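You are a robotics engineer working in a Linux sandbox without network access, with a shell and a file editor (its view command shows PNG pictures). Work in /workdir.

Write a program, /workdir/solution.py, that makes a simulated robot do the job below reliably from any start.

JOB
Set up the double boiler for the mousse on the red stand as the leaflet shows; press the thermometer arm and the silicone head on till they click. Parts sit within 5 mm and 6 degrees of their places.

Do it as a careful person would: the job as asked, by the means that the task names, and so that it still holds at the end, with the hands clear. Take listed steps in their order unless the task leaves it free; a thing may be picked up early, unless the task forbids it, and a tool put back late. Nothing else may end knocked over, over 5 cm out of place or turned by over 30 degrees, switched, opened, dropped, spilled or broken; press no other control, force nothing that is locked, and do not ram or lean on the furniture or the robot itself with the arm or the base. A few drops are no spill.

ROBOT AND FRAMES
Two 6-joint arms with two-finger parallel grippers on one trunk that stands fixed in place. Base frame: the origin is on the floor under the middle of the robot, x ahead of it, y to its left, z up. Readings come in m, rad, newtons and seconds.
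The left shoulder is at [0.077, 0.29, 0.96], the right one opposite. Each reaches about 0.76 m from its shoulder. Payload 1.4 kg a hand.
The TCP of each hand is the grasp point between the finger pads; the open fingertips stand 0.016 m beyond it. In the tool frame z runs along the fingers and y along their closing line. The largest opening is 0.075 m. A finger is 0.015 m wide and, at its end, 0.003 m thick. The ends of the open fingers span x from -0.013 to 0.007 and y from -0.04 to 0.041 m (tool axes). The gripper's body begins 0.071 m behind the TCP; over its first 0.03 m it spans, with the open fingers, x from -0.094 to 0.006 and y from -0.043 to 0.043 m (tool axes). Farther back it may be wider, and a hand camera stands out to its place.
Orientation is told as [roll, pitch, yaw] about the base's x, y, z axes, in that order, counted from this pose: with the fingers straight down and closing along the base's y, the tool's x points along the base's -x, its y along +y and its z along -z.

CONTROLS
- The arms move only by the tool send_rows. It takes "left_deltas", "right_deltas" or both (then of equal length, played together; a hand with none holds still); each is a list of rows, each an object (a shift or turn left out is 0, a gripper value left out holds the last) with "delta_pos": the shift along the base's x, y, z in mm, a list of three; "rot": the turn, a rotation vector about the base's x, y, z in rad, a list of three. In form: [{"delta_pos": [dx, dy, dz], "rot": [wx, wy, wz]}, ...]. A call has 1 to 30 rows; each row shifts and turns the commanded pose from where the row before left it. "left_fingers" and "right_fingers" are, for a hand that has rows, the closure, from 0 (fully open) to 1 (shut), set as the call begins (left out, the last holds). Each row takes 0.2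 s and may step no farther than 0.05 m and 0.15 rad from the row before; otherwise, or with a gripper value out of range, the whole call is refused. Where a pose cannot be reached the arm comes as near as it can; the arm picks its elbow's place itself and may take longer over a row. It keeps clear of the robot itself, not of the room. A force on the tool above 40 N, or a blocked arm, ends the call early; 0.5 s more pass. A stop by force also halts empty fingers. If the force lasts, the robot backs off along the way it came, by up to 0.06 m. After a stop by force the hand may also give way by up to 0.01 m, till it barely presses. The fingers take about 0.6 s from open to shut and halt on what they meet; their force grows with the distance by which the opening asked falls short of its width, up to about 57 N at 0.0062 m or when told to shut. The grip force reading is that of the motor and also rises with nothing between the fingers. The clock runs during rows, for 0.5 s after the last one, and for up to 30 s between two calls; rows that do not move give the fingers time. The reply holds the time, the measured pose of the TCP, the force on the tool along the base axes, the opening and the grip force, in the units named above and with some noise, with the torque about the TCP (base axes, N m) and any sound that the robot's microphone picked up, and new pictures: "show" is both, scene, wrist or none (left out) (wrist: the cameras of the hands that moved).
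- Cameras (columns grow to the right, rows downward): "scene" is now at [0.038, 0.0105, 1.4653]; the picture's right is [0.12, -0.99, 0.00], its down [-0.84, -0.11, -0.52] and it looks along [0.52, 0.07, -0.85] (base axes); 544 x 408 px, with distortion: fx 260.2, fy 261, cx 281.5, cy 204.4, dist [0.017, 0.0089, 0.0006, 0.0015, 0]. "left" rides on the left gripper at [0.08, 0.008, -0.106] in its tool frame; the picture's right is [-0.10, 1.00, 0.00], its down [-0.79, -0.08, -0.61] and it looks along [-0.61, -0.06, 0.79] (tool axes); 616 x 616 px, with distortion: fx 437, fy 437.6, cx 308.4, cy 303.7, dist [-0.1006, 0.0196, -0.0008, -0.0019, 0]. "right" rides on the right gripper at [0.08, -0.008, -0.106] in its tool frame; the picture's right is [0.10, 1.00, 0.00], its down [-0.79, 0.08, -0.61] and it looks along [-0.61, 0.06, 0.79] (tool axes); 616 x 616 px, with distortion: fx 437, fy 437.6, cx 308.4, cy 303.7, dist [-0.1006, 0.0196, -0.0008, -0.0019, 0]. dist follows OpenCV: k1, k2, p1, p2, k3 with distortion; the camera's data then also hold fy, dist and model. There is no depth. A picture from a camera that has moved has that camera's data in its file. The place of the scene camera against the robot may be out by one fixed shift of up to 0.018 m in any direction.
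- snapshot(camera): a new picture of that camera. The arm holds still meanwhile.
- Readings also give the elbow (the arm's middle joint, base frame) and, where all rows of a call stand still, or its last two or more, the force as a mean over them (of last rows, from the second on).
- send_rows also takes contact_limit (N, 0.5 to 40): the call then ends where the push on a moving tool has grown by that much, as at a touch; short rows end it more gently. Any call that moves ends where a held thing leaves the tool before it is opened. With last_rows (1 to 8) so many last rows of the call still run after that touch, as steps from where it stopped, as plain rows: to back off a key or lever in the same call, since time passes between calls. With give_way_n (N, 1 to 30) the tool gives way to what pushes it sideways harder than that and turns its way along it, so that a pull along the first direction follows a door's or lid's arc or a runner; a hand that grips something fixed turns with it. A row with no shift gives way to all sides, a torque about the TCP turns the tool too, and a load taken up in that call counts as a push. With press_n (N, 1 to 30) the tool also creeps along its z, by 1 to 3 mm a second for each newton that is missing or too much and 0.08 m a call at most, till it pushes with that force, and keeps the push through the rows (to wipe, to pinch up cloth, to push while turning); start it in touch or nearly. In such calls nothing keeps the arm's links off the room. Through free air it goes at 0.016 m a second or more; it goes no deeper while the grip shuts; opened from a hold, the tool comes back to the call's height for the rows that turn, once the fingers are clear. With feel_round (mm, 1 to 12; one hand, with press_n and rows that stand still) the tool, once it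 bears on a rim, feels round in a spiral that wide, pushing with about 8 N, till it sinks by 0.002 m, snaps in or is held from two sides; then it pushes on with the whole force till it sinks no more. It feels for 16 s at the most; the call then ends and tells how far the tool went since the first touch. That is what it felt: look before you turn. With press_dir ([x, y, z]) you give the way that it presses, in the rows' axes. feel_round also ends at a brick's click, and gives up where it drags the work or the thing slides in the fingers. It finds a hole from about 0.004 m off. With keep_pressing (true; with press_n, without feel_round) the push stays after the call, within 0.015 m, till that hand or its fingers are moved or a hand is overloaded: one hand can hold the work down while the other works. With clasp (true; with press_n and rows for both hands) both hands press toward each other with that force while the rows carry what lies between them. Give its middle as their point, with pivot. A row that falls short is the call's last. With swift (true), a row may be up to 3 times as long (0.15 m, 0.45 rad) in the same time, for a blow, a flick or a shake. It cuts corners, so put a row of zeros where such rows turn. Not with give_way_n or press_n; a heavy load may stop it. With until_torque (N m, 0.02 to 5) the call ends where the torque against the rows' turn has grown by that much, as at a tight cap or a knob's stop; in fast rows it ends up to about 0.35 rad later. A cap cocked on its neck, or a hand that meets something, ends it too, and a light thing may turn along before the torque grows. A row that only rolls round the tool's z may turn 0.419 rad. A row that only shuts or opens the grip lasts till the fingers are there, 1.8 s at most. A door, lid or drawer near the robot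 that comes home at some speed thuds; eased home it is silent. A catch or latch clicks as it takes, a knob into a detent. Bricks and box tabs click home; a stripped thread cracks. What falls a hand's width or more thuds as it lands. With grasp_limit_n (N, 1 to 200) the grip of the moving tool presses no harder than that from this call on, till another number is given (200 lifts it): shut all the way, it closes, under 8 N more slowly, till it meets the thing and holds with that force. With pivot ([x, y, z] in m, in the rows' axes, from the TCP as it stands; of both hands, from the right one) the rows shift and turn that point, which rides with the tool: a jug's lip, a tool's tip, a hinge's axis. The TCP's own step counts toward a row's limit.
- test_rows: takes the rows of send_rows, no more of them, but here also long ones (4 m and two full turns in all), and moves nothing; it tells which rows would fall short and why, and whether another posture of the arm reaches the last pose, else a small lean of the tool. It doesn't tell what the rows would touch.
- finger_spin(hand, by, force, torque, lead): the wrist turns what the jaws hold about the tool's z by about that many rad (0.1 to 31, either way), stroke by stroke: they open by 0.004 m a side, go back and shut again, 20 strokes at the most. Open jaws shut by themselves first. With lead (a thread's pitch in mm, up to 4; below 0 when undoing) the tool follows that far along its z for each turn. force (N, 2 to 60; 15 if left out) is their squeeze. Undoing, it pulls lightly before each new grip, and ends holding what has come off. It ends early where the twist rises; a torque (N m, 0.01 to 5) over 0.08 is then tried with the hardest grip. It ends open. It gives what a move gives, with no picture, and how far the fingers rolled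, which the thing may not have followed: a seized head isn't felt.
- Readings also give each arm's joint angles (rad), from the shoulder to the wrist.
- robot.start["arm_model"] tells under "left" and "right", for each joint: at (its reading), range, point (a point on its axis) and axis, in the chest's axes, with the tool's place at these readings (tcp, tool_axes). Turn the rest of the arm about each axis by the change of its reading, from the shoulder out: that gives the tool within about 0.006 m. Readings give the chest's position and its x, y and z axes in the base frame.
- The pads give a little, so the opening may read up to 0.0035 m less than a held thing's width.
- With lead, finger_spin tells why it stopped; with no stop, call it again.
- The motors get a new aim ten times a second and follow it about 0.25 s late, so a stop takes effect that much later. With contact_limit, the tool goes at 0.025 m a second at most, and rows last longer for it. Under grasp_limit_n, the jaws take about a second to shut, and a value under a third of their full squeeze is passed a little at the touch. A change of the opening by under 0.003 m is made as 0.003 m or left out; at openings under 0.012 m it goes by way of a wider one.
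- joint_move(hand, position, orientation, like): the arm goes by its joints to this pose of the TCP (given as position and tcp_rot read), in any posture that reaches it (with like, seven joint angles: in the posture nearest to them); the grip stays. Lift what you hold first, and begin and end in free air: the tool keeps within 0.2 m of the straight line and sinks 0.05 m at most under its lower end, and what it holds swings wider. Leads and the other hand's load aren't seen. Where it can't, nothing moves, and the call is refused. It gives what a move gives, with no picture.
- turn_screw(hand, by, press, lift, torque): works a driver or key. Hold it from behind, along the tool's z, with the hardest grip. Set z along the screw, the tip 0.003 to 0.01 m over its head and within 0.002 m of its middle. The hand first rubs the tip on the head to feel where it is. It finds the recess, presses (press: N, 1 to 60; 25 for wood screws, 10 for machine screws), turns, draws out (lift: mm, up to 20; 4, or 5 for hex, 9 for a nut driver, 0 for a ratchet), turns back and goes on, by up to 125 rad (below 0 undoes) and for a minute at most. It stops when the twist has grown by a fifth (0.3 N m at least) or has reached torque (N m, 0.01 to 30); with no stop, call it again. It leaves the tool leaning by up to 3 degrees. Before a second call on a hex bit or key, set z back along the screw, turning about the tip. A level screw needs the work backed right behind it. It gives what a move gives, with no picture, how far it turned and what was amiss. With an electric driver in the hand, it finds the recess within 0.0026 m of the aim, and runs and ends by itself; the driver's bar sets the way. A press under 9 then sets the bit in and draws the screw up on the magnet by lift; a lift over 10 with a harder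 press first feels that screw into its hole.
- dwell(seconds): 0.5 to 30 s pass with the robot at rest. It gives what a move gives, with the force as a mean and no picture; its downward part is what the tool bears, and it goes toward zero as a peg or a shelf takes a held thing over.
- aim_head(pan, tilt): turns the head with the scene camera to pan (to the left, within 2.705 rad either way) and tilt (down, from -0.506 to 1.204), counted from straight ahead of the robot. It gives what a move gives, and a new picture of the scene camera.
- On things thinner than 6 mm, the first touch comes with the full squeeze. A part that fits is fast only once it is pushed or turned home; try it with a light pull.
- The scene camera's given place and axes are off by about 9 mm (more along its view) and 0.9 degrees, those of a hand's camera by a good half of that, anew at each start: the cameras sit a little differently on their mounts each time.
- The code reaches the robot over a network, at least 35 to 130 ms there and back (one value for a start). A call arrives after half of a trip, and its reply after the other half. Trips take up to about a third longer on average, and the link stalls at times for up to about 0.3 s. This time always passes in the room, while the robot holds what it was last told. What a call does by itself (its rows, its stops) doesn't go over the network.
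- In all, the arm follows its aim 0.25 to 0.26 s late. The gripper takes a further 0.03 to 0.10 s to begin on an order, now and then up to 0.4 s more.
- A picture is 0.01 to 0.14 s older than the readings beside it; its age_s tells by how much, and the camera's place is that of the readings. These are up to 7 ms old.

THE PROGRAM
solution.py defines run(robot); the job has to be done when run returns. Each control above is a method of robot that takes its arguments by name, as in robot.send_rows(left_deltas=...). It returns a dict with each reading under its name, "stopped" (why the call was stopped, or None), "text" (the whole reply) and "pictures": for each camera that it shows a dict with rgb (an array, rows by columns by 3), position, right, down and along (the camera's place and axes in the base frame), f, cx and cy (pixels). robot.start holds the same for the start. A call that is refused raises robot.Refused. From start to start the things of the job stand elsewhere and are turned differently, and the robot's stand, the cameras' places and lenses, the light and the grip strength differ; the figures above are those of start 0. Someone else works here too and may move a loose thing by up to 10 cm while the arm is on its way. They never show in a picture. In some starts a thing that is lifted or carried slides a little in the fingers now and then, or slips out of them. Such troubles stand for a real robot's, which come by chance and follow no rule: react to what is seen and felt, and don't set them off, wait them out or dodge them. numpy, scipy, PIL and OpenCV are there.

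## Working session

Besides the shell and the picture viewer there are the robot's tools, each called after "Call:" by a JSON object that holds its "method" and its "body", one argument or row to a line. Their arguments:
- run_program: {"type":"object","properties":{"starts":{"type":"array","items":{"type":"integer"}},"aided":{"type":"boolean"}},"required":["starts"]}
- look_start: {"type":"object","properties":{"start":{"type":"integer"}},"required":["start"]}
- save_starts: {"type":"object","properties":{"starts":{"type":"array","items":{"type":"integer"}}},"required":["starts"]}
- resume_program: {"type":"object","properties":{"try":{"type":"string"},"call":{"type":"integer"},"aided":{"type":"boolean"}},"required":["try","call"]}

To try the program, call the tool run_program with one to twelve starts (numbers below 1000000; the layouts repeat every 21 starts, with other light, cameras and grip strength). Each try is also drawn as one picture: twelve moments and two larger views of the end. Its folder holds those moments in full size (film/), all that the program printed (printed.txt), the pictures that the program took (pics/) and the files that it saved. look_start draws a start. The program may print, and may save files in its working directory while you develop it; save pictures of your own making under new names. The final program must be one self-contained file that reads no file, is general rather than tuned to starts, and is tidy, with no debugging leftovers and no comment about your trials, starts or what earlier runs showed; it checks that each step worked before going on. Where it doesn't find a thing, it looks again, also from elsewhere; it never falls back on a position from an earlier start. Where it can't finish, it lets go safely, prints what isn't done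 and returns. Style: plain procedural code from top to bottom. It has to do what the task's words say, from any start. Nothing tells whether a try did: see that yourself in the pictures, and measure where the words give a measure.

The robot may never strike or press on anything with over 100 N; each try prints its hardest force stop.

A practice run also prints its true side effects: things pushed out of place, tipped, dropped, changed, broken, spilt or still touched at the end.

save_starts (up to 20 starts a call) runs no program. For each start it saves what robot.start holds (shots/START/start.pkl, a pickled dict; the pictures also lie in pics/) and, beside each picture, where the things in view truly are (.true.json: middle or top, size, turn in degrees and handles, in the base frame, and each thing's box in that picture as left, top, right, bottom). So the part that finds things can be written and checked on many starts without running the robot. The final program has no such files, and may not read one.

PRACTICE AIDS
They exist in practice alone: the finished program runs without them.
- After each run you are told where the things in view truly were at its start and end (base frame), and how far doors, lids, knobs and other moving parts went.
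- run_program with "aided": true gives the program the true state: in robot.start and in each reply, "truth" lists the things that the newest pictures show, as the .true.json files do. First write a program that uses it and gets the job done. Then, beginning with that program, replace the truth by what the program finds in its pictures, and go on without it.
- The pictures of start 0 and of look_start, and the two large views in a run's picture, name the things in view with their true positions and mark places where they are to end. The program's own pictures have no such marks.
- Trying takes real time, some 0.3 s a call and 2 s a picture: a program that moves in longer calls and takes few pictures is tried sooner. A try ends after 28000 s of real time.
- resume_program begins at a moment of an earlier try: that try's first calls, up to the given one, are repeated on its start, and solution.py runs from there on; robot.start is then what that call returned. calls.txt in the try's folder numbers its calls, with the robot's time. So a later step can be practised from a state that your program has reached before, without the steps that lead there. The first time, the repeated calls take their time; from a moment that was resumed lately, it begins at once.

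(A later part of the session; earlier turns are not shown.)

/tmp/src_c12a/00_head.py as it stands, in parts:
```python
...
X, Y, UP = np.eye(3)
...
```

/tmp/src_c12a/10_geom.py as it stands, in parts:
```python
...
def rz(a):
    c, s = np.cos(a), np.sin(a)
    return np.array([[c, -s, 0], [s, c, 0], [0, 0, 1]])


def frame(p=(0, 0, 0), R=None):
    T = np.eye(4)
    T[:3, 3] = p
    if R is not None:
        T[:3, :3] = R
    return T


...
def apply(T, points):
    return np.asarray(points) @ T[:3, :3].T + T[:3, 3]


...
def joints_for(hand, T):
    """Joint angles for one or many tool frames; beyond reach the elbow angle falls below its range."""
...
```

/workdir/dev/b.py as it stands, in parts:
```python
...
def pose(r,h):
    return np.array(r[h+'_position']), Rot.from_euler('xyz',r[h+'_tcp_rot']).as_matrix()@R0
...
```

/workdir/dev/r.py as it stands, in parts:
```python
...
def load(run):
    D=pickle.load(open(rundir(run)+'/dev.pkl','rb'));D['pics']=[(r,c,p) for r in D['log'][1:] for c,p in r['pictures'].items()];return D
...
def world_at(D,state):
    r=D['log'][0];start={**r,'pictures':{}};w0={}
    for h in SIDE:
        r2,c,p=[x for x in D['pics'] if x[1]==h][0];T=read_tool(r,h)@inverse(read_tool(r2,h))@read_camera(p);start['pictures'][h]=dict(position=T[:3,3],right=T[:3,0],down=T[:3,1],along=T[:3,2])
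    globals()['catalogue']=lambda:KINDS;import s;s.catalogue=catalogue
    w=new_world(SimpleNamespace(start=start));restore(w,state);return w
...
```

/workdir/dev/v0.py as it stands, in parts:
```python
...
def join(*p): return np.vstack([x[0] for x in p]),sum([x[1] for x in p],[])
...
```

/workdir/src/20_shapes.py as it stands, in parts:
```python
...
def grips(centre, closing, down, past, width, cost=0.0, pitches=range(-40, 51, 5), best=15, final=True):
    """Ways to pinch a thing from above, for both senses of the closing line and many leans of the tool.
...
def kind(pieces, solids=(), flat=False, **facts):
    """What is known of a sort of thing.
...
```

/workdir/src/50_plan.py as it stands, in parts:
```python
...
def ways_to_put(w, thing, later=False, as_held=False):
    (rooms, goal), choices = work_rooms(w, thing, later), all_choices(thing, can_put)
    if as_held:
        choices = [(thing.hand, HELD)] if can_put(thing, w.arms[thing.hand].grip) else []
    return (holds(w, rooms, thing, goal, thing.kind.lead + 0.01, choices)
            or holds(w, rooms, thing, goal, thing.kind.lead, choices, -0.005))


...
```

View /workdir/dev/v.jpg

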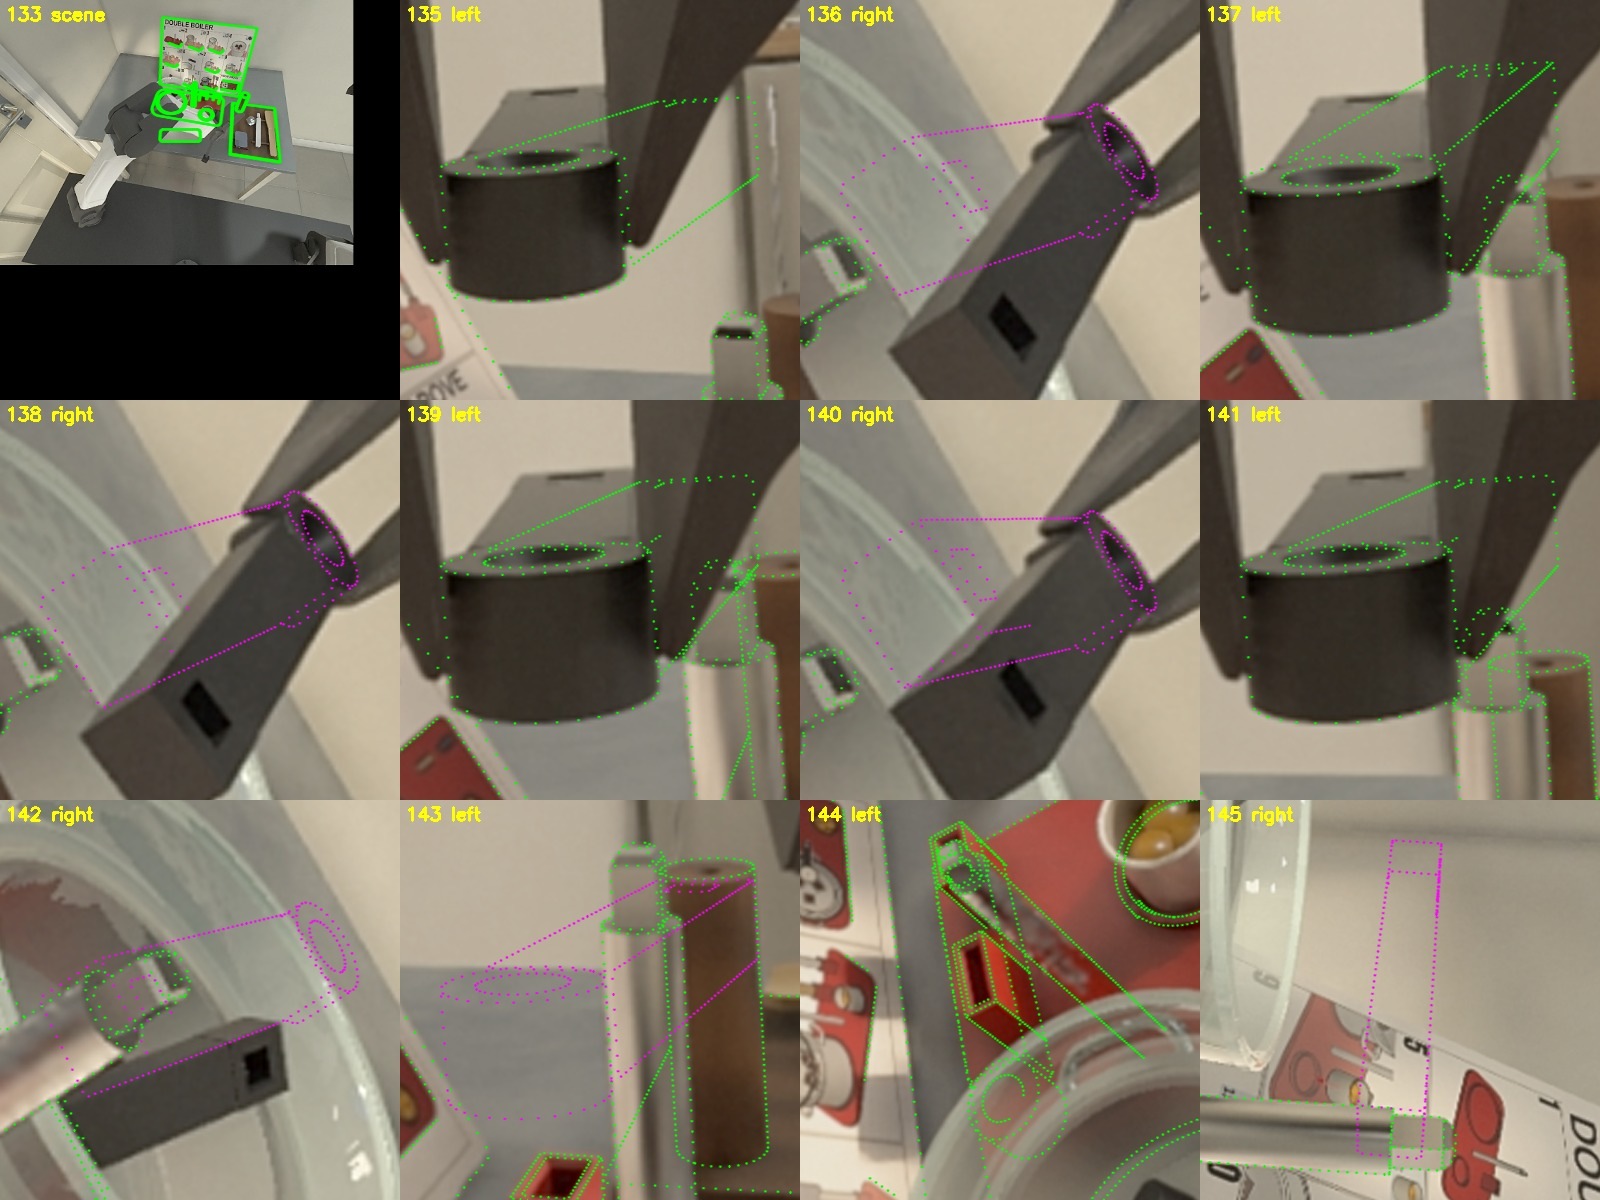

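```bash
cd /workdir/dev; sed -n 205,218p ../src/20_shapes.py; grep -n "^def grips" -A22 ../src/20_shapes.py; W=150 ./tr.sh 42_153 215 392 "th.* arm|fingers" | awk '/MOVE/{print last2; print last; print; next} /fingers .* 0 ->/{print} {last2=last; last=$0}' | grep -v "^$" | cut -c1-140 | head -64; sed -n 1,41p ../src/70_find.py
```

```text
    chunk = kind(
        [block([(26, 26, 0), (26, 26, 5), (20.8, 20.8, 15.2)], spacing=1.5)], [box(26, 26, 0, 6), box(23, 23, 0, 15)],
        grips=grips((0, 0, 5), Y, -UP, 3.5, 26, 0, range(-55, 51, 5), 20) + grips((0, 0, 5), Y, UP, 6, 26, 1)
        + grips((0, 0, 5), Y, X, 6, 26, 1),
        turns=4, rests=[0, 104, 180], stops=[0, 40, 115], mass=0.01, squeeze=15, colour=(-0.75, 0.16, -0.12))
    arm = kind(
        [block([(17.7, 75.8, 0), (17.7, 75.8, 14)], 0, 29), lathe([(10.3, 0), (10.3, 14), (6, 14), (2.5, 10)], 0, 75.3, n=32),
         above(block([(8, 8, 10), (8, 8, 14)]), 13.9, False), marking(block([(11.2, 11.2, -1), (11.2, 11.2, 0)]), -UP),
         marking(lathe([(2.8, -1), (2.8, 0)], 0, 75.3, n=16), -UP)],
        [box(17.7, 76, 0, 14, 0, 29), drum(10.3, 0, 14, 0, 75.3)],
        grips=sum([grips((0, y, 7), X, -UP, 5, 17.7, y / 10) for y in (1, 15, 35, 55)]
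                  + [grips((0, y, 7), UP, down, 7, 14, y / 7) for y in (22, 35) for down in (X, -X)], skew_grips())
        + grips((0, 38, 7), X, UP, 5, 17.7, 0, range(-55, 56, 5), final=False),
        rests=[0, 90, -90], stops=[0, (75, 90), (75, -90)], mimics=[rz(np.pi), ry(np.pi)],
73:def grips(centre, closing, down, past, width, cost=0.0, pitches=range(-40, 51, 5), best=15, final=True):
74-    """Ways to pinch a thing from above, for both senses of the closing line and many leans of the tool.
75-
76-    The fingertips end `past` mm below the centre. Only a final grip serves to put the thing in its place.
77-    """
78-    found = []
79-    centre, down = np.array(centre) / 1000, np.array(down, float)
80-    for y in (closing, -closing):
81-        for pitch in pitches:
82-            R = np.c_[np.cross(y, down), y, down] @ ry(-np.radians(pitch))
83-            pad = np.array([-0.3 * past, 0, 16 - past]) / 1000
84-            tips = (np.array([[0.005, 0, 0.016], [-0.005, 0, 0.016]]) - pad) @ R.T @ down
85-            tool = frame(centre - R @ pad + (past / 1000 - tips.max()) * down, R)
86-            found.append(SimpleNamespace(tool=tool, centre=centre, down=down, width=width / 1000,
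87-                                         cost=cost + ((pitch - best) / 50) ** 2, final=final, swing=0.0))
88-    return found
89-
90-
91-def stance(tip, roll=0):
92-    """The turn of a thing that is rolled about its z and then tipped about y, both in degrees."""
93-    return ry(np.radians(tip)) @ rz(np.radians(roll))
94-
95-
[227 p86] fingers right 0 -> 16.7 59.4
[227 p86] fingers right 0 -> 16.7 59.4
[229 p87] see r87 th arm m0.94 w0.92 s1 sh0.59 [-1 -0.4 -0.2] [0.1 -0.3 -0.2]
[230 p88] MOVE th arm right gap 0 grip [0 1 7.] from [693 -337 776.] STOP [438 -96 740.] q [-8 69 46 27 64 -28.]
[232 p89] see r89 th arm m0.92 w0.90 s0 sh0.60 [-0.1 -0.2 0 ] [-0 -0.1 -0 ]
[237 p89] fingers right 44 -> 43.7 0.0
[238 p89] MOVE th arm left gap 13 grip [0 75.3 7 ] from [440 -95 742.] q [29 54 83 17 52 -53.]
[247 p91] fingers left 0 -> 18.7 60.6
[249 p92] see l92 th arm m0.74 w0.75 s3 sh0.56 [11.3 -6.6 -1.8] [1 1 9.4]
[249 p92] see l92 th arm m0.78 w0.66 s4 sh0.33 wide [-0.2 -2.8 -13.5] [8.5 5.2 0.3]
[250 p93] MOVE th arm left gap 0 grip [0 75.3 7 ] from [446 -102 772.] STOP [484 -79 740.] q [29 50 83 22 51 -53.]
[252 p94] see l94 th arm m0.86 w0.84 s0 sh0.52 wide [2.2 -0.3 -0.9] [0.4 0.3 0.4]
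[257 p94] fingers left 47 -> 46.4 0.0
[258 p94] MOVE th arm left gap 12 grip [0 75.3 7 ] from [484 -80 741.] q [48 42 111 -14 111 23.]
[266 p96] fingers left 0 -> 19.2 60.5
[268 p97] see l97 th arm m0.54 w0.44 s0 sh0.61 [0.4 0.5 0.9] [-0.8 0 0.6]
[268 p97] see l97 th arm m0.83 w0.74 s4 sh0.50 wide [17.3 13.9 -0.6] [-0.1 0.6 15.3]
[269 p98] MOVE th arm left gap 0 grip [0 75.3 7 ] from [500 -68 773.] STOP [477 -97 740.] q [47 37 110 -8 109 21.]
[271 p99] see l99 th arm m0.85 w0.81 s0 sh0.61 wide [-1.1 0 0.7] [-0.4 -0.4 -0.9]
[276 p99] fingers left 47 -> 46.2 0.0
[277 p99] MOVE th arm left gap 11 grip [0 75.3 7 ] from [477 -97 740.] q [41 43 112 -20 92 2.]
[287 p101] fingers left 0 -> 18.9 60.1
[289 p102] see l102 th arm m0.85 w0.79 s2 sh0.55 [14.6 6.2 0.9] [-0.6 0 11.7]
[289 p102] see l102 th arm m0.85 w0.78 s2 sh0.55 wide [14.5 6.1 1 ] [-0.7 -0.1 11.5]
[290 p103] MOVE th arm left gap 0 grip [0 75.3 7 ] from [490 -92 777.] STOP [506 -100 740.] q [40 37 111 -12 90 0.]
[292 p104] see l104 th arm m0.82 w0.77 s0 sh0.56 wide [-0.1 -0.2 0.2] [-0.2 -0.1 -0.3]
[297 p104] fingers left 47 -> 46.9 0.0
[298 p104] MOVE th arm left gap 11 grip [0 75.3 7 ] from [507 -100 740.] q [41 46 105 -16 97 7.]
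[306 p106] fingers left 0 -> 19.2 59.7
[306 p106] fingers left 0 -> 19.2 59.7
[308 p107] see l107 th arm m0.87 w0.82 s4 sh0.57 [17.2 10.4 0.1] [-0 -0.1 14.6]
[309 p108] MOVE th arm left gap 0 grip [0 75.3 7 ] from [522 -93 774.] STOP [507 -104 740.] q [42 41 104 -9 97 7.]
[311 p109] see l109 th arm m0.87 w0.83 s0 sh0.62 wide [0.5 -0.1 -0.3] [0.2 -0.5 -0.1]
[316 p109] fingers left 47 -> 46.3 0.1
[317 p109] MOVE th arm left gap 11 grip [0 75.3 7 ] from [508 -104 741.] q [42 46 104 -15 98 8.]
[325 p111] fingers left 0 -> 19.2 59.8
[327 p112] see l112 th arm m0.83 w0.67 s3 sh0.51 [14.8 9.4 0.3] [-0.2 0.5 12.9]
[327 p112] see l112 th arm m0.88 w0.82 s2 sh0.56 wide [14.9 9.4 0.2] [-0.2 0.6 13 ]
[328 p113] MOVE th arm left gap 0 grip [0 75.3 7 ] from [522 -95 773.] STOP [452 -96 740.] q [42 42 103 -8 97 8.]
[330 p114] see l114 th arm m0.85 w0.79 s0 sh0.59 wide [0.9 -0.2 -0.5] [0.2 -0.4 0.3]
[335 p114] fingers left 47 -> 46.2 0.1
[336 p114] MOVE th arm left gap 12 grip [0 75.3 7 ] from [453 -97 741.] q [37 42 113 -19 78 -12.]
[343 p116] fingers left 0 -> 19.1 59.3
[345 p117] see l117 th arm m0.75 w0.58 s5 sh0.57 [17.3 1.7 1.8] [0.1 0.2 12.7]
[345 p117] see l117 th arm m0.80 w0.76 s3 sh0.57 wide [19.3 -0.1 0.7] [0.5 0.2 12.8]
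[346 p118] MOVE th arm left gap 0 grip [0 75.3 7 ] from [472 -94 775.] STOP [480 -72 740.] q [37 37 111 -11 78 -12.]
[348 p119] see l119 th arm m0.84 w0.78 s1 sh0.58 wide [2.5 -0.9 -0.3] [-0.1 0.3 -0.7]
[353 p119] fingers left 47 -> 46.1 0.1
[354 p119] MOVE th arm left gap 12 grip [0 75.3 7 ] from [481 -73 742.] q [55 48 97 9 128 52.]
[363 p121] fingers left 0 -> 19.5 59.6
[365 p122] see l122 th arm m0.83 w0.81 s7 sh0.58 [9.2 23.5 -1.4] [1 0.3 18.3]
[365 p122] see l122 th arm m0.85 w0.77 s4 sh0.58 wide [8.7 21.3 1.2] [-0.6 0.4 16.5]
[366 p123] MOVE th arm left gap 0 grip [0 75.3 7 ] from [491 -52 773.] STOP [481 -82 740.] q [54 43 96 13 127 51.]
[368 p124] see l124 th arm m0.86 w0.81 s1 sh0.80 wide [-2.2 -0.4 2.1] [-1.2 -0.1 -1.6]
[373 p124] fingers left 47 -> 46.4 0.0
[374 p124] MOVE th arm left gap 11 grip [0 75.3 7 ] from [481 -83 741.] q [46 42 113 -18 106 17.]
[383 p126] fingers left 0 -> 19.4 60.3
[385 p127] see l127 th arm m0.81 w0.79 s6 sh0.54 [18.8 15.1 -2.1] [1.3 0.5 17.7]
[385 p127] see l127 th arm m0.85 w0.80 s3 sh0.56 wide [16.5 13.5 0.2] [-0 0.4 15.7]
[386 p128] MOVE th arm left gap 0 grip [0 75.3 7 ] from [497 -69 773.] STOP [512 -106 740.] q [45 36 113 -12 104 15.]
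# ---------------------------------------------------------------- finding the things

def fixtures(w):
    """The known things that stay where they are."""
    return [thing for thing in known(w) if thing.name not in w.steps]


def leeway_of(w, thing):
    """How far a thing may have slid in the fingers, or been nudged where it lies."""
    if thing.hand:
        return doubt(thing.pose, FINGERTIP, np.eye(3), [0.004, 0.0007, 0.004, 0.05, 0.1, 0.04])
    height = 0.002 if thing.kind.vessel or thing.on_stand else 0.006
    tilt, confined = (0.03, 40) if thing.kind.vessel else (0.004 / thing.kind.radius, 3)
    spread = [0.008, 0.008, height, tilt, tilt, 0.1] if thing.kind.grips else [0.006, 0.006, 0, 0, 0, 0.03]
    return doubt(pose_of(w, thing), middle_of(w, thing), np.eye(3), spread) / (confined if thing.on_stand else 1)


def reconsider(w, pic, thing):
    """Takes a loose thing to lie in one of the turns in which it looks much the same, if that fits clearly better."""
    before, fits = thing.pose, []
    for R in [np.eye(3)] + thing.kind.mimics:
        thing.pose = before @ turned(np.eye(4), R, thing.kind.middle)
        for tries in (2, 0):
            found = sighting(w, pic, thing, leeway_of(w, thing) / 4, least=0.6, tries=tries)
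            thing.pose = thing.pose @ twist(found.change) if found else thing.pose
        fits.append((found and found.match - 0.07 * bool(fits), pose_of(w, thing)))
    thing.pose = before
    if all(match for match, _ in fits) and max(match for match, _ in fits) > max(fits[0][0], 0.7):
        set_pose(w, thing, max(fits, key=lambda pair: pair[0])[1], 0)
        loosen(w, thing, leeway_of(w, thing) + np.eye(6) * 0.002 ** 2)


def follow(w, pics, thing, leeway, least):
    """Takes the pictures' word on a thing; gives how much was seen of it, below zero if it is not there."""
    if thing.name == "leaflet":
        loosen(w, thing, leeway_of(w, thing) / 9)
    if thing.kind.mimics and not thing.hand and (not thing.on_stand or (thing.pressed and not thing.clicked)):
        reconsider(w, pics[0], thing)
    return sum(observe(w, pic, thing, leeway_of(w, thing) if leeway else None, least=least) for pic in pics)
```

```bash
cd /workdir/dev; python3 r.py 42_153 "[91,92,96,97,101,102,116,117,126,127,131,132]" 4 400 arm
```

```text
(no output)
```

View /workdir/dev/v.jpg

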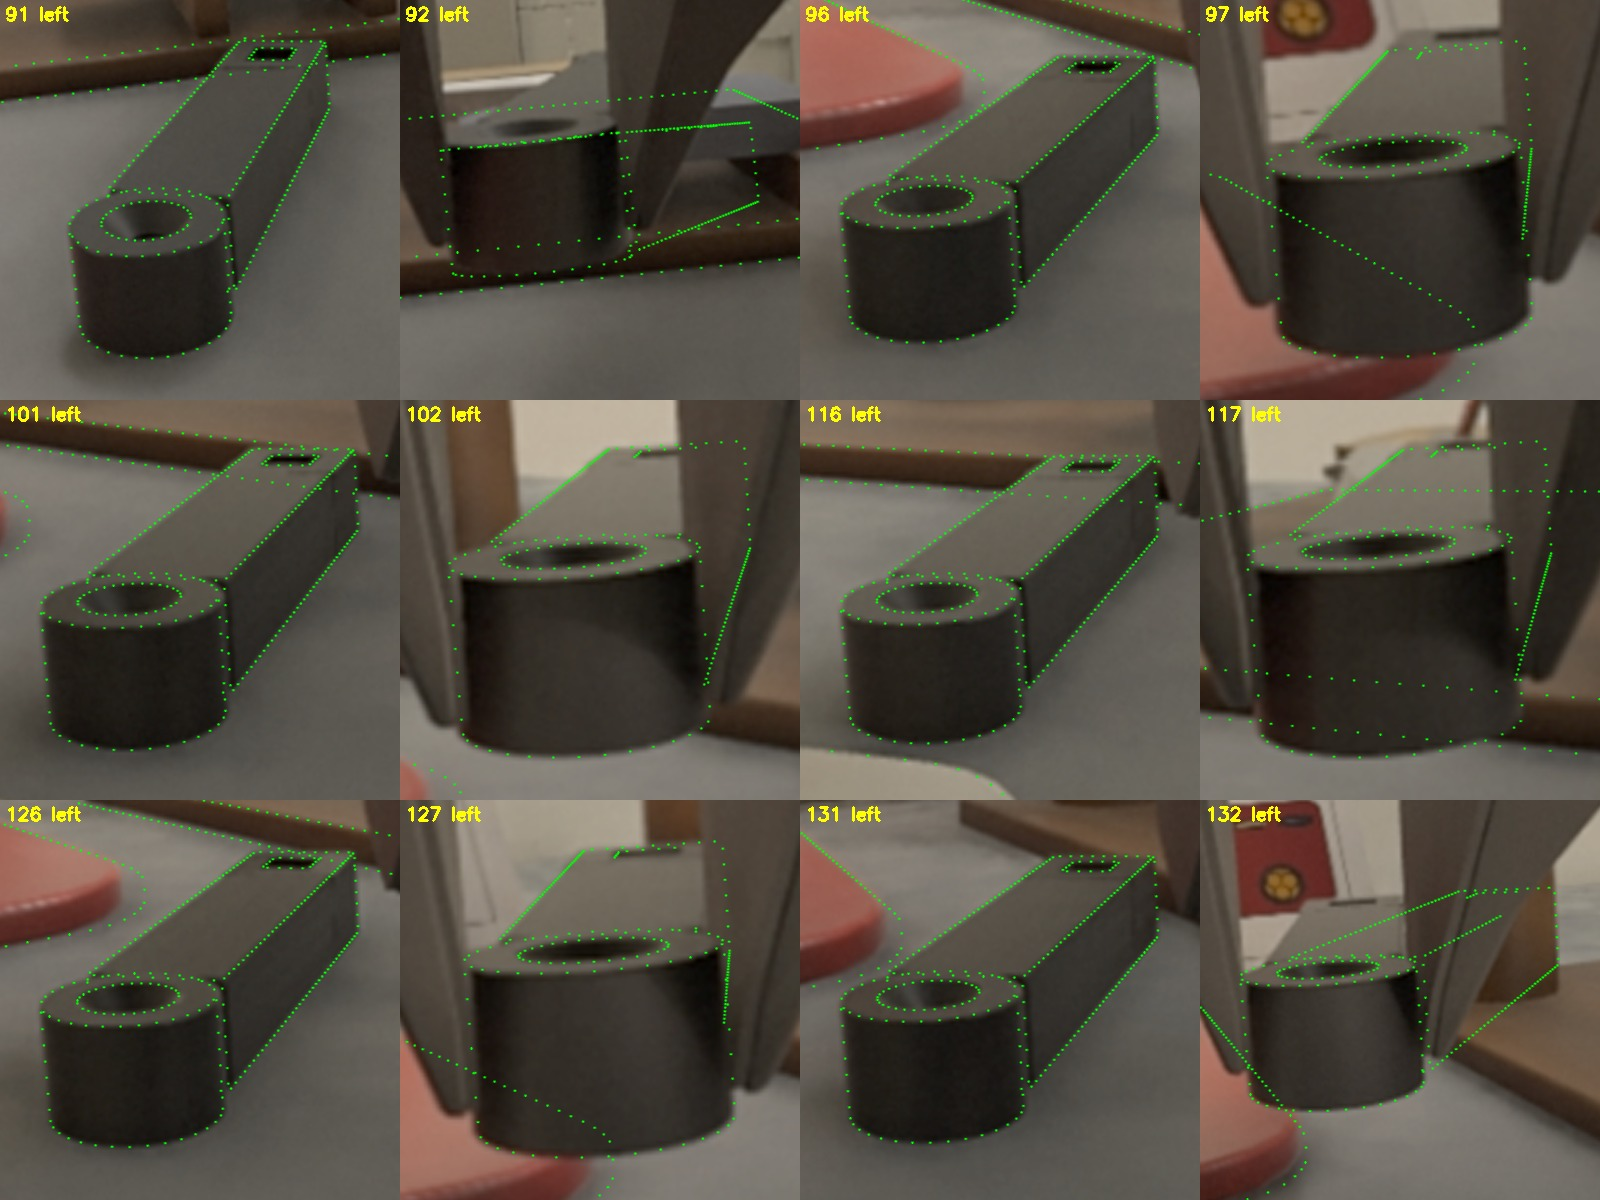

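```bash
cd /workdir/dev; grep -n "^def skew_grips" -A18 ../src/20_shapes.py; cat r.py | head -30; cat > q23.py <<'EOF'
# skew grips: planned skew/pitch vs. what was seen in the fingers
from r import *
import re,os
np.set_printoptions(precision=0,suppress=True,linewidth=200)
for d in sorted(glob.glob('/workdir/runs/0[34]*/trace.txt')):
    L=open(d).read().split('\n')
    if not any('MOVE thermometer arm' in l and '75.3' in l for l in L): continue
    log=pickle.load(open(d[:-9]+'dev.pkl','rb'))['log']
    out=[];prev=None;cur=None
    for i,e in enumerate(log):
        s=e.get('state')
        if not s: continue
        p,h=s['things']['thermometer arm'][:2]
        if h and np.linalg.norm(apply(p,[0,.0753,.007])[:2])<.015:
            R=p[:3,:3]; sk=np.degrees(np.arcsin(R[1,1])); pit=np.degrees(np.arctan2(R[0,2],-R[2,2])); fwd=int(np.sign(R[0,1]*-R[2,2]+R[2,1]*R[0,2]))
            if cur is None: cur=[i,fwd,round(pit),round(sk),round(e[h+'_width']*1e3,1),[]]; out.append(cur)
            else: cur[-1].append(round(sk))
        else: cur=None
    st=[t for t in log[0]['truth'] if t['name']=='pot stand'][0]['centre']
    print(d.split('/')[-2],st[:2],*[f"[{c[0]} f{c[1]} p{c[2]} s{c[3]}->{c[5][-1:]} w{c[4]}]" for c in out])
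EOF
python3 q23.py
```

```text
153:def skew_grips():
154-    """Grips askew on the round end of the thermometer arm. Fingers that shut over its bar swing it round."""
155-    found = []
156-    for skew in (-0.45, -0.17, 0.17, 0.45):
157-        for grip in grips((0, 75.3, 7), rz(skew) @ X, -UP, 5, 20.6, 5):
158-            grip.final = abs(skew) < 0.2 or grip.tool[1, 2] < -0.3
159-            grip.swing = abs(skew) / 3
160-            found.append(grip)
161-    return found
162-
163-
164-def catalogue():
165-    stand = kind(
166-        [plate(170, 340, 6, [42, 42, 20.7, 20.7]),
167-         above(lathe([(72.2, 6), (72.2, 13.9), (68, 13.9), (66.3, 11), (66.3, 6)], 0, 82.5, n=96), 6.1, False),
168-         above(lathe([(32.7, 6), (32.7, 13.9), (28.7, 13.9), (27.3, 11), (27.3, 6)], -40.8, -97.4), 6.1, False),
169-         above(lathe([(7, 6), (7, 149)], 0, -27.75, n=24), 6.1),
170-         block([(8, 8, 149), (8, 8, 160.3), (4.2, 4.2, 163)], 0, -27.75),
171-         above(block([(14.6, 34.7, 6), (14.6, 34.7, 49), (9.8, 29.9, 49), (6.6, 26.7, 46)], 52, -67.5), 6.1),
from s import *
def rundir(run):
    a=str(run).split('_');return sorted(glob.glob('/workdir/runs/%s_start%s'%('%03d'%int(a[0]) if a[0] else '*',a[1] if a[1:] else '*')))[-1]
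def load(run):
    D=pickle.load(open(rundir(run)+'/dev.pkl','rb'));D['pics']=[(r,c,p) for r in D['log'][1:] for c,p in r['pictures'].items()];return D
def shot(p): return {**p,'rgb':cv2.imdecode(p['rgb'],1)}
KINDS=catalogue()
def overlay(p,cam,items,txt='',zoom=None,size=616):
    p=shot(p);pic=SimpleNamespace(dist=p['dist'],focal=np.array([p['f'],p['fy']]),centre=np.array([p['cx'],p['cy']]))
    U=[project(pic,apply(T,showing(KINDS[n] if isinstance(n,str) else n,inverse(T)[:3,3])[:,:3])) for n,T,_ in items]
    z,o=size/616,np.zeros(2)
    if zoom is not None and U:
        u=np.clip(U[zoom],0,615);z=np.clip(size*.8/(np.ptp(u,axis=0).max()+1),z,4);o=np.clip((u.min(0)+u.max(0))/2-size/2/z,0,616-size/z)
    m=cv2.warpAffine((255*(p['rgb']/255.)**.7).astype('u1'),np.array([[z,0,-z*o[0]],[0,z,-z*o[1]]]),(size,size),flags=cv2.INTER_CUBIC)
    for u,(n,T,q) in zip(U,items):
        for v in (u-o)*z: cv2.circle(m,tuple((np.clip(v,-99,999)*16).astype(int)),10,(0,255,0) if q>.55 else (255,0,255),-1,cv2.LINE_AA,4)
    m=np.ascontiguousarray(m if cam=='scene' else m[::-1,::-1]);cv2.putText(m,txt,(5,20),0,.6,(255,255,0),2);return m
def world_at(D,state):
    r=D['log'][0];start={**r,'pictures':{}};w0={}
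    for h in SIDE:
        r2,c,p=[x for x in D['pics'] if x[1]==h][0];T=read_tool(r,h)@inverse(read_tool(r2,h))@read_camera(p);start['pictures'][h]=dict(position=T[:3,3],right=T[:3,0],down=T[:3,1],along=T[:3,2])
    globals()['catalogue']=lambda:KINDS;import s;s.catalogue=catalogue
    w=new_world(SimpleNamespace(start=start));restore(w,state);return w
def restore(w,st,things=True):
    w.x[:66]=st['x'][:66];w.P[:66]=0;w.P[:,:66]=0;w.P[:66,:66]=st['P'][:66,:66]
    for h,a in st['arms'].items(): w.arms[h].__dict__.update(a)
    if things:
        w.P=st['P'].copy();w.__dict__.update(st['misc']);w.greys={c:list(g) for c,g in st.get('greys',w.greys).items()}
        for n,v in st['things'].items():
            t=w.things[n];t.pose,t.hand,t.merits=v[:3];t.__dict__.update(v[3] if v[3:] else {});t.merits=list(t.merits or []);t.first=getattr(t,'first',None) if getattr(t,'first',None) is not None else t.pose
034_start58 [0.423, 0.142] [273 f-1 p20 s26->[9] w19.5]
034_start69 [0.603, 0.102] [257 f1 p-45 s26->[24] w18.3]
035_start49 [0.477, 0.028] [236 f-1 p-45 s-26->[-8] w19.7]
035_start53 [0.483, -0.008] [218 f-1 p-46 s-26->[-19] w18.4]
035_start84 [0.584, 0.036] [241 f1 p-45 s26->[18] w18.5]
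036_start105 [0.584, 0.036] [365 f1 p-45 s26->[12] w19.4]
036_start70 [0.477, 0.028] [234 f-1 p-45 s-26->[-7] w19.5]
036_start81 [0.447, 0.129] [267 f-1 p-46 s-26->[-7] w19.5]
036_start90 [0.603, 0.102] [236 f1 p-45 s26->[22] w18.3]
037_start107 [0.472, -0.023] [391 f1 p-40 s-10->[-10] w17.0] [482 f-1 p20 s10->[-1] w17.2]
037_start110 [0.549, 0.037] [292 f1 p-35 s26->[20] w18.6]
037_start115 [0.565, 0.039] [364 f1 p-45 s26->[15] w18.9] [419 f1 p-46 s26->[17] w18.6]
037_start116 [0.483, -0.008] [297 f-1 p-45 s-26->[-7] w19.7]
039_start121 [0.423, 0.142] [280 f-1 p25 s26->[12] w19.2]
039_start123 [0.447, 0.129] [263 f-1 p-46 s-26->[-7] w19.9]
039_start126 [0.584, 0.036] [305 f1 p-45 s26->[18] w18.6]
039_start128 [0.472, -0.023] [244 f-1 p-35 s10->[8] w19.5]
040_start132 [0.603, 0.102] [252 f1 p-45 s26->[18] w18.6]
040_start133 [0.477, 0.028] [240 f-1 p-35 s-26->[-8] w19.4]
040_start136 [0.565, 0.039] [256 f1 p-45 s26->[19] w18.5]
040_start137 [0.483, -0.008] [229 f-1 p-46 s-26->[-11] w19.1]
042_start147 [0.584, 0.036] [295 f1 p-46 s26->[19] w18.3]
042_start153 [0.603, 0.102] [249 f1 p-45 s26->[16] w18.7] [268 f1 p-45 s26->[10] w19.2] [289 f1 p-45 s26->[14] w18.9] [308 f1 p-45 s26->[11] w19.2] [327 f1 p-45 s26->[13] w19.2] [345 f1 p-46 s26->[13] w19.1] [365 f1 p-45 s26->[7] w19.4] [385 f1 p-45 s26->[8] w19.4] [405 f1 p-45 s26->[21] w19.5]
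```

```bash
cd /workdir/dev; grep -n "^def strain" -A16 ../src/*.py | cut -d- -f3-; grep -n "^def grip_of" -A14 ../src/*.py | cut -d- -f3-; cat > q24.py <<'EOF'
# cost of putting the thermometer arm, by grip family
from r import *
np.set_printoptions(precision=0,suppress=True,linewidth=220)
for run in sys.argv[1:]:
    D=load(run)
    st=[e['state'] for e in D['log'] if e.get('state') and e['state']['things']['thermometer arm'][1]][-1]
    w=world_at(D,st);t=w.things['thermometer arm'];t.hand=None;t.pose=frame([.3,-.4,.74])
    for a in w.arms.values(): a.bound=[]
    base=list(t.kind.grips);fam={}
    for g in base:
        if not g.swing and g.final: fam.setdefault(('top' if g.width>.015 else 'side')+str(round(g.centre[1]*1e3)),[]).append(g)
    for s in (7,13,19,26): fam['sk%d'%s]=sum([grips((0,75.3,7),rz(np.radians(k*s))@X,-UP,5,20.6,5) for k in (1,-1)],[])
    print(run,w.things['stand'].pose[:2,3]*1000)
    for n,G in fam.items():
        t.kind.grips=G;P=ways_to_put(w,t)
        if P:
            c=min(P,key=lambda c:P[c].cost)
            if P[c].cost<60: print('  ',n,c[0],round(P[c].cost,1),'gap',round(P[c].gap*1e3),np.degrees(joints_for(c[0],P[c].pose@G[c[1]].tool)))
    t.kind.grips=base
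EOF
python3 q24.py 42_153 42_147 40_136 37_110 39_123 39_121 40_133
```

```text
../src/50_plan.py:108:def strain(w, hand, q):
    """A cost that grows toward the ends of the joints' ranges and is endless beyond them."""
    lowest, highest = joint_range(w, hand)
    spare = np.minimum(q - lowest, highest - q)
    near = np.exp(-np.maximum(spare, 0) / [0.1, 0.1, 0.25, 0.08, 0.2, 0.08])
    return np.where(spare.min(-1) > 0, (near + 3 * near ** 3) @ [2, 2, 4, 2, 2, 2], np.inf)


def within_range(w, hand, T):
    """Joint angles that bring the TCP to a frame's place; where the ranges forbid its turn, the tool leans."""
    lowest, highest = joint_range(w, hand)
    exact = joints_for(hand, T)
    q = np.clip(exact, lowest, highest)
    weights = np.array([1, 1, 1, 0.03, 0.03, 0.03])
    for _ in range(0 if np.array_equal(q, exact) else 8):
        now = forward(hand, q)
        error = np.r_[T[:3, 3] - now[:3, 3], untwist(T @ inverse(now))[3:]] * weights
../src/50_plan.py:232:def grip_of(w, thing, i):
    """One of a thing's grips by its number; HELD is the one that it really has in the fingers."""
    if i == HELD:
        return SimpleNamespace(**{**vars(w.arms[thing.hand].grip), "tool": inverse(thing.pose)})
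    return thing.kind.grips[i]


def overhang(w, thing):
    """How far the fingertips stand out below a held thing, beyond what its grip provides for."""
    if not thing.hand:
        return 0
    grip = w.arms[thing.hand].grip
    return max(apply(inverse(thing.pose) - grip.tool, FINGERTIP) @ grip.down - 0.003, 0)


42_153 [600.  89.]
   side22 right 9.5 gap 8 [ 47.  67.  77. -54. 125. -90.]
   side35 right 9.0 gap 18 [ 46.  65.  82. -57. 114. -90.]
   sk13 left 7.7 gap 38 [  2.  63.  42.  66.  51. 106.]
   sk19 left 4.6 gap 53 [  7.  55.  49.  52.  45. -57.]
   sk26 left 3.5 gap 50 [  7.  48.  61.  40.  48. -48.]
42_147 [573.  31.]
   top15 left 19.6 gap 9 [ 15.  68.  32.  69.  51. 109.]
   top35 left 10.8 gap 24 [ 13.  66.  35.  69.  51. 107.]
   top55 left 13.8 gap 40 [ 10.  65.  37.  69.  51. 104.]
   side22 right 9.5 gap 8 [ 45.  59.  98. -66. 125. -90.]
   side35 right 9.1 gap 18 [ 44.  57. 102. -68. 113. -90.]
   sk7 left 4.5 gap 53 [ 13.  54.  50.  54.  44. -60.]
   sk13 left 3.5 gap 50 [ 13.  49.  61.  43.  46. -52.]
   sk19 left 3.3 gap 49 [ 14.  44.  69.  34.  50. -44.]
   sk26 left 3.1 gap 48 [ 15.  41.  76.  25.  54. -36.]
40_136 [575.  42.]
   side22 right 9.5 gap 8 [ 47.  61.  93. -63. 129. -90.]
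   side35 right 9.0 gap 18 [ 44.  58. 100. -68. 111. -90.]
   sk7 left 5.3 gap 38 [  7.  59.  49.  62.  51. 105.]
   sk13 left 3.8 gap 51 [ 12.  51.  56.  49.  45. -57.]
   sk19 left 3.4 gap 49 [ 12.  46.  65.  39.  48. -49.]
   sk26 left 3.1 gap 48 [ 13.  42.  73.  29.  52. -40.]
37_110 [541.  49.]
   top1 left 4.5 gap 6 [ 15.  55.  56.  58.  51. 108.]
   top15 left 3.7 gap 9 [ 18.  54.  50.  58.  42. -65.]
   top35 left 3.6 gap 24 [ 11.  54.  57.  60.  50. 103.]
   top55 left 4.5 gap 40 [  9.  54.  58.  62.  50. 100.]
   side22 right 9.6 gap 8 [ 50.  58.  99. -67. 131. -90.]
   side35 right 9.1 gap 19 [ 49.  56. 104. -69. 120. -90.]
   sk7 left 3.5 gap 49 [ 11.  45.  66.  50.  43. -64.]
   sk13 left 3.2 gap 48 [ 13.  42.  69.  46.  50. -56.]
   sk19 left 3.1 gap 48 [ 14.  39.  75.  38.  53. -49.]
   sk26 left 2.9 gap 48 [ 16.  38.  75.  38.  60. -41.]
39_123 [436. 131.]
   top1 left 2.6 gap 6 [ 25.  32.  80.  62.  71. -68.]
   top15 left 2.2 gap 10 [ 14.  27.  90.  55.  50. -77.]
   top35 left 2.2 gap 21 [ 20.  30.  83.  63.  70. -73.]
   top55 left 3.1 gap 36 [ 20.  30.  82.  64.  75. -74.]
   side22 right 9.9 gap 8 [ 66.  59.  97. -64. 145. -89.]
   side35 right 9.5 gap 16 [ 64.  55. 106. -70. 128. -89.]
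   sk7 left 2.8 gap 48 [ 17.  28.  85.  63.  75. -70.]
   sk13 left 2.8 gap 49 [ 15.  26.  89.  58.  71. -65.]
   sk19 left 2.7 gap 49 [ 15.  25.  90.  56.  72. -59.]
   sk26 left 2.7 gap 49 [ 15.  24.  92.  53.  74. -51.]
39_121 [425. 130.]
   top1 left 2.6 gap 6 [ 26.  29.  83.  60.  72. -65.]
   top15 left 2.2 gap 10 [ 15.  24.  95.  51.  51. -73.]
   top35 left 2.1 gap 21 [ 21.  27.  87.  60.  71. -70.]
   top55 left 3.1 gap 38 [ 18.  26.  88.  61.  71. -73.]
   side22 right 10.0 gap 8 [ 67.  59.  95. -64. 150. -89.]
   side35 right 10.6 gap 9 [ 68.  61.  91. -61. 150. -89.]
   sk7 left 2.8 gap 49 [ 18.  25.  89.  61.  76. -67.]
   sk13 left 2.7 gap 50 [ 16.  23.  93.  56.  72. -62.]
   sk19 left 2.7 gap 49 [ 18.  24.  90.  57.  78. -55.]
   sk26 left 2.7 gap 48 [ 18.  24.  91.  56.  79. -48.]
40_133 [474.  38.]
   top1 left 2.9 gap 6 [ 26.  40.  72.  48.  55. -55.]
   top15 left 2.2 gap 10 [ 25.  38.  74.  48.  54. -57.]
   top35 left 2.3 gap 24 [ 24.  38.  71.  54.  58. -60.]
   top55 left 3.3 gap 43 [ 22.  37.  74.  54.  58. -62.]
   side22 right 9.9 gap 8 [ 56.  53. 112. -74. 140. -89.]
   side35 right 9.6 gap 15 [ 56.  52. 113. -74. 135. -89.]
   sk7 left 2.9 gap 47 [ 22.  35.  77.  53.  64. -56.]
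   sk13 left 2.8 gap 47 [ 22.  33.  80.  49.  66. -49.]
   sk19 left 2.8 gap 48 [ 22.  31.  83.  45.  68. -43.]
   sk26 left 2.7 gap 48 [ 23.  29.  85.  42.  71. -35.]
```

```bash
cd /workdir/dev; grep -n "^def sighting" -A75 ../src/40_vision.py | cut -d- -f2-; cat > q25.py <<'EOF'
# last other-hand match before sinking, and the height reached by "sink to 0"
import glob,re,collections,numpy as np
M=collections.defaultdict(list);Z=collections.defaultdict(list);side=[]
for d in sorted(glob.glob('/workdir/runs/03[3-9]*/trace.txt')+glob.glob('/workdir/runs/04*/trace.txt')):
    run=d.split('/')[-2].replace('start','');name=hand=None;last={};z=None
    for l in open(d):
        m=re.search(r'MOVE (.*) (left|right) gap',l)
        if m: name,hand=m[1],m[2];last={};z=None;mv=l
        m=re.search(r'see (\w)(\d+) (.*) m([\d.]+) w([\d.]+) s\S+ sh([\d.]+)',l)
        if m and m[3]==name and m[1]!=hand[0]:
            if last.get('n')!=m[2] or float(m[4])>last['m']: last=dict(n=m[2],m=float(m[4]),w=float(m[5]),sh=float(m[6]))
        m=re.search(r'sink to (\d+) push ([\d.]+): \[\s*(\S+)\s+(\S+)\s+(\S+)',l)
        if m and m[2]!='1.5':
            if last: M[name.split()[-1] if 'chunk' not in name else 'chunk'].append((last['m'],last['w'],last['sh'],run));last={}
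            if m[1]=='0': z=float(m[5])
        if 'PLACED' in l:
            if z is not None: Z[name.split()[-1] if 'chunk' not in name else 'chunk'].append((z,run))
            z=None
for n,v in M.items(): print(n,len(v),'median',np.median([x[0] for x in v]),sorted(v)[:6])
for n,v in Z.items(): print(n,len(v),'median',np.median([x[0] for x in v]),sorted(v)[:7])
EOF
python3 q25.py
```

```text
203:def sighting(w, pic, thing, leeway=0, **options):
    """Fits a thing where the filter expects it, with more leeway if given."""
    pose, camera = pose_of(w, thing), camera_pose(w, pic)
    A = adjoint(inverse(pose)) @ (thing_sway(w, thing) - camera_sway(w, pic))
    middle = apply(pose, thing.kind.middle)
    blur = np.linalg.norm(middle - camera[:3, 3]) * 0.35 / pic.focal[0]
    axes = turn_onto(UP, unit(middle - camera[:3, 3]))
    spread = [blur, blur, blur * (2 + 0.12 / thing.kind.radius)] + [0.001 + blur / thing.kind.radius] * 3
    covariance = A @ w.P @ A.T + doubt(pose, middle, axes, spread) + leeway
    found = fit(w.rng, pic, thing.kind, inverse(camera) @ pose, covariance, blockers(w, pic, thing), **options)
    if found:
        found.A, found.covariance = A, covariance
    return found


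def seek_held(w, pic, thing, leeway):
    """Searches a hand's picture for what it holds, in case that has slid or swung far in the fingers. True if so."""
    before, fits = thing.pose, []
    for slip in w.rng.normal(0, [0.015, 0.002, 0.008, 0.15, 0.15, 0.15], (70, 6)):
        thing.pose = frame(FINGERTIP) @ twist(slip) @ frame(-FINGERTIP) @ before
        for least in (0.4, 0.55, 0.68):
            found = sighting(w, pic, thing, leeway, tries=1)
            if not found or found.match < least:
                break
            thing.pose = thing.pose @ twist(found.change)
        else:
            fits.append((found.match + found.weakest, thing.pose))
    merit, pose = max(fits, key=lambda pair: pair[0], default=(0, None))
    thing.pose = pose if merit > 1.3 else before
    loosen(w, thing, leeway * (merit > 1.3))
    return merit > 1.3


def sample(image, pixels):
    return cv2.remap(image, pixels.astype("f4").reshape(-1, *pixels.shape[-2:]), None, cv2.INTER_LINEAR).squeeze()


def colours_at(w, pic, pixels):
    return sample(pic.image, pixels) - np.median(w.greys[pic.camera] or pic.image[::8, ::8].reshape(-1, 3), axis=0)


def suits(shape, colours):
    spread = [0.45, 0.07, 0.07] + np.abs(shape.colour) * [0, 0.3, 0.35]
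    return 1 / (1 + (((colours - shape.colour) / spread) ** 2).sum(-1) ** 2)


def discoloured(w, pic, thing, found):
    """Whether the outline of a loose part of one colour has caught on something of another, such as a printed drawing."""
    shape, core = thing.kind, apply(found.T, thing.kind.core)
    if thing.hand or thing.on_stand or shape.vessel or not shape.grips or not any(shape.colour):
        return False
    seen = in_sight(pic, core, blockers(w, pic, thing))
    return found.match < 0.88 and suits(shape, colours_at(w, pic, project(pic, core))) @ seen < 0.18 * seen.sum()


def observe(w, pic, thing, leeway=None, **options):
    """Takes a picture's word on a thing. Gives the share of it that is in sight, below zero if it is not there.

    With leeway, the thing is taken to have moved within it if it then fits clearly better.
    """
    found = sighting(w, pic, thing, **options)
    if found is None:
        return 0
    if leeway is not None and (found.match < 0.85 or found.surprise > 15):
        moved = sighting(w, pic, thing, leeway, **options)
        gain = 0.05 + 0.03 / moved.share - 0.004 * found.surprise
        if moved.match > max(thing.kind.match + 0.05, found.match + gain) and moved.surprise < 35:
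            found = moved
            loosen(w, thing, leeway)
    if discoloured(w, pic, thing, found):
        return -found.share
    if found.match < thing.kind.match or found.surprise > 35:
        if leeway is not None and thing.hand == pic.camera and seek_held(w, pic, thing, leeway):
            return observe(w, pic, thing, **options)
        return -found.share * np.clip(10 * (thing.kind.match - found.match), 0.3, 1)
    correct(w, found.A, found.covariance, found.change, found.information)
pot 72 median 0.745 [(0.64, 0.63, 0.75, '036_96'), (0.66, 0.61, 0.74, '038_96'), (0.67, 0.41, 0.69, '039_123'), (0.67, 0.6, 0.84, '042_130'), (0.68, 0.62, 0.84, '035_49'), (0.69, 0.61, 0.68, '036_66')]
bowl 71 median 0.78 [(0.58, 0.51, 0.74, '039_123'), (0.59, 0.56, 0.96, '035_55'), (0.62, 0.59, 0.74, '042_130'), (0.64, 0.59, 0.96, '039_119'), (0.64, 0.6, 0.78, '040_137'), (0.66, 0.55, 0.77, '040_131')]
chunk 213 median 0.88 [(0.39, 0.28, 0.45, '040_131'), (0.4, 0.18, 0.35, '037_106'), (0.54, 0.4, 0.36, '036_65'), (0.59, 0.53, 0.38, '040_137'), (0.6, 0.45, 0.32, '039_118'), (0.6, 0.48, 0.32, '039_119')]
cup 68 median 0.91 [(0.83, 0.72, 0.37, '042_151'), (0.83, 0.79, 0.29, '035_57'), (0.84, 0.78, 0.62, '036_96'), (0.85, 0.66, 0.58, '035_46'), (0.85, 0.78, 0.48, '039_125'), (0.85, 0.82, 0.69, '038_96')]
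arm 83 median 0.9 [(0.52, 0.3, 0.92, '042_153'), (0.72, 0.6, 0.56, '037_108'), (0.72, 0.63, 0.84, '035_46'), (0.73, 0.7, 0.92, '039_122'), (0.75, 0.66, 0.9, '042_149'), (0.76, 0.59, 0.87, '040_134')]
thermometer 69 median 0.82 [(0.65, 0.6, 0.55, '036_104'), (0.73, 0.65, 0.66, '037_115'), (0.73, 0.67, 0.85, '042_147'), (0.74, 0.71, 0.47, '035_55'), (0.75, 0.57, 0.89, '042_134'), (0.75, 0.68, 0.63, '042_130')]
handle 67 median 0.9 [(0.78, 0.73, 0.8, '039_121'), (0.79, 0.63, 0.76, '035_50'), (0.83, 0.82, 0.95, '035_46'), (0.84, 0.54, 0.68, '042_149'), (0.84, 0.82, 0.72, '039_123'), (0.85, 0.35, 0.81, '035_57')]
head 67 median 0.93 [(0.83, 0.79, 0.86, '039_120'), (0.85, 0.49, 0.84, '038_96'), (0.86, 0.8, 0.73, '042_147'), (0.86, 0.83, 0.6, '035_55'), (0.86, 0.83, 0.82, '036_90'), (0.87, 0.81, 0.72, '039_121')]
spatula 66 median 0.92 [(0.83, 0.51, 0.67, '039_121'), (0.85, 0.55, 0.9, '040_129'), (0.85, 0.73, 0.65, '037_115'), (0.86, 0.58, 0.64, '039_123'), (0.86, 0.71, 0.71, '035_49'), (0.86, 0.79, 0.64, '038_113')]
pot 72 median -0.9 [(-2.6, '040_129'), (-2.4, '037_106'), (-2.2, '036_64'), (-2.1, '036_90'), (-2.1, '039_108'), (-2.0, '040_134'), (-2.0, '040_138')]
bowl 71 median -1.5 [(-2.7, '036_90'), (-2.6, '036_96'), (-2.6, '040_124'), (-2.6, '040_129'), (-2.6, '042_153'), (-2.5, '036_104'), (-2.5, '038_96')]
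chunk 213 median -0.4 [(-2.2, '040_129'), (-2.1, '035_46'), (-2.1, '035_68'), (-1.9, '040_134'), (-1.8, '034_75'), (-1.8, '040_129'), (-1.6, '035_53')]
cup 68 median -0.7 [(-1.8, '035_68'), (-1.8, '039_121'), (-1.7, '039_119'), (-1.5, '036_82'), (-1.5, '037_115'), (-1.4, '040_138'), (-1.4, '042_134')]
thermometer 63 median 0.0 [(-1.6, '035_57'), (-1.5, '038_108'), (-1.4, '036_105'), (-1.4, '036_65'), (-1.3, '034_61'), (-1.1, '036_104'), (-1.0, '034_58')]
handle 67 median -1.9 [(-4.1, '037_110'), (-3.2, '036_77'), (-3.2, '036_90'), (-3.1, '035_68'), (-3.1, '040_132'), (-3.0, '036_70'), (-2.9, '036_66')]
spatula 66 median -2.1 [(-4.4, '039_119'), (-3.5, '034_75'), (-3.5, '036_65'), (-3.4, '035_59'), (-3.4, '038_96'), (-3.3, '035_57'), (-3.1, '034_61')]
arm 13 median -0.5 [(-7.4, '042_153'), (-2.2, '039_128'), (-1.5, '037_115'), (-1.0, '042_147'), (-0.8, '040_132'), (-0.7, '037_113'), (-0.5, '036_105')]
```

```bash
cd /workdir/dev; cat > q26.py <<'EOF'
# how the thermometer arm went, per run of given layouts
import glob,re,sys
for d in sorted(glob.glob('/workdir/runs/0[234]*/trace.txt')):
    run=d.split('/')[-2].replace('start','');s=int(run.split('_')[1]);out=[]
    for l in open(d):
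        m=re.search(r'MOVE thermometer arm (\w)\w+ gap (\S+) grip \[\s*\S+\s+(\S+)',l)
        if m: out.append(f"{m[1]}{float(m[3]):.0f}"+'S'*('STOP' in l))
        m=re.search(r'fingers \w+ 0 -> (\S+)',l)
        if m and out and out[-1][0] in 'lr' and not done: out.append('w'+m[1])
        if 'PLACED thermometer arm' in l: out.append('CLICK' if 'click' in l else 'PUT')
        if 'SETBACK' in l and 'thermometer arm' in l: out.append('!'+l.split('SETBACK')[1].replace('the thermometer arm','').strip()[:14])
        done='CLICK' in out
    t=' '.join(out)
    if re.search(r'w1[23]\.\d [lr]\d',t) or s%21==6: print(run,s%21,t[:230])
EOF
python3 q26.py
```

```text
020_6 6 
021_27 6 PUT PUT PUT PUT !could not be p
026_48 6 r1S w17.0 r1S l75 w19.4 l75S l75 w19.2 l75S l75 w18.9 l75S l75 w18.9 l75S l75 w18.6 l75 PUT r22 w13.0 CLICK
034_69 6 r1S w17.0 r1S l75 w18.3 l75 PUT r22 w13.0 CLICK
036_90 6 r1S w17.2 r1S l75 w18.3 l75 PUT r22 w12.9 CLICK
040_132 6 r15S w17.1 r15S l75 w18.7 l75 PUT r22 w13.0 CLICK
042_153 6 r1S w16.7 r1S l75 w18.7 l75S l75 w19.2 l75S l75 w18.9 l75S l75 w19.2 l75S l75 w19.2 l75S l75 w19.1 l75S l75 w19.5 l75S l75 w19.4 l75S l75 w19.5 l75 PUT r22 !is not where i !is not to be s !is not to be s !is not to be s !could not
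```

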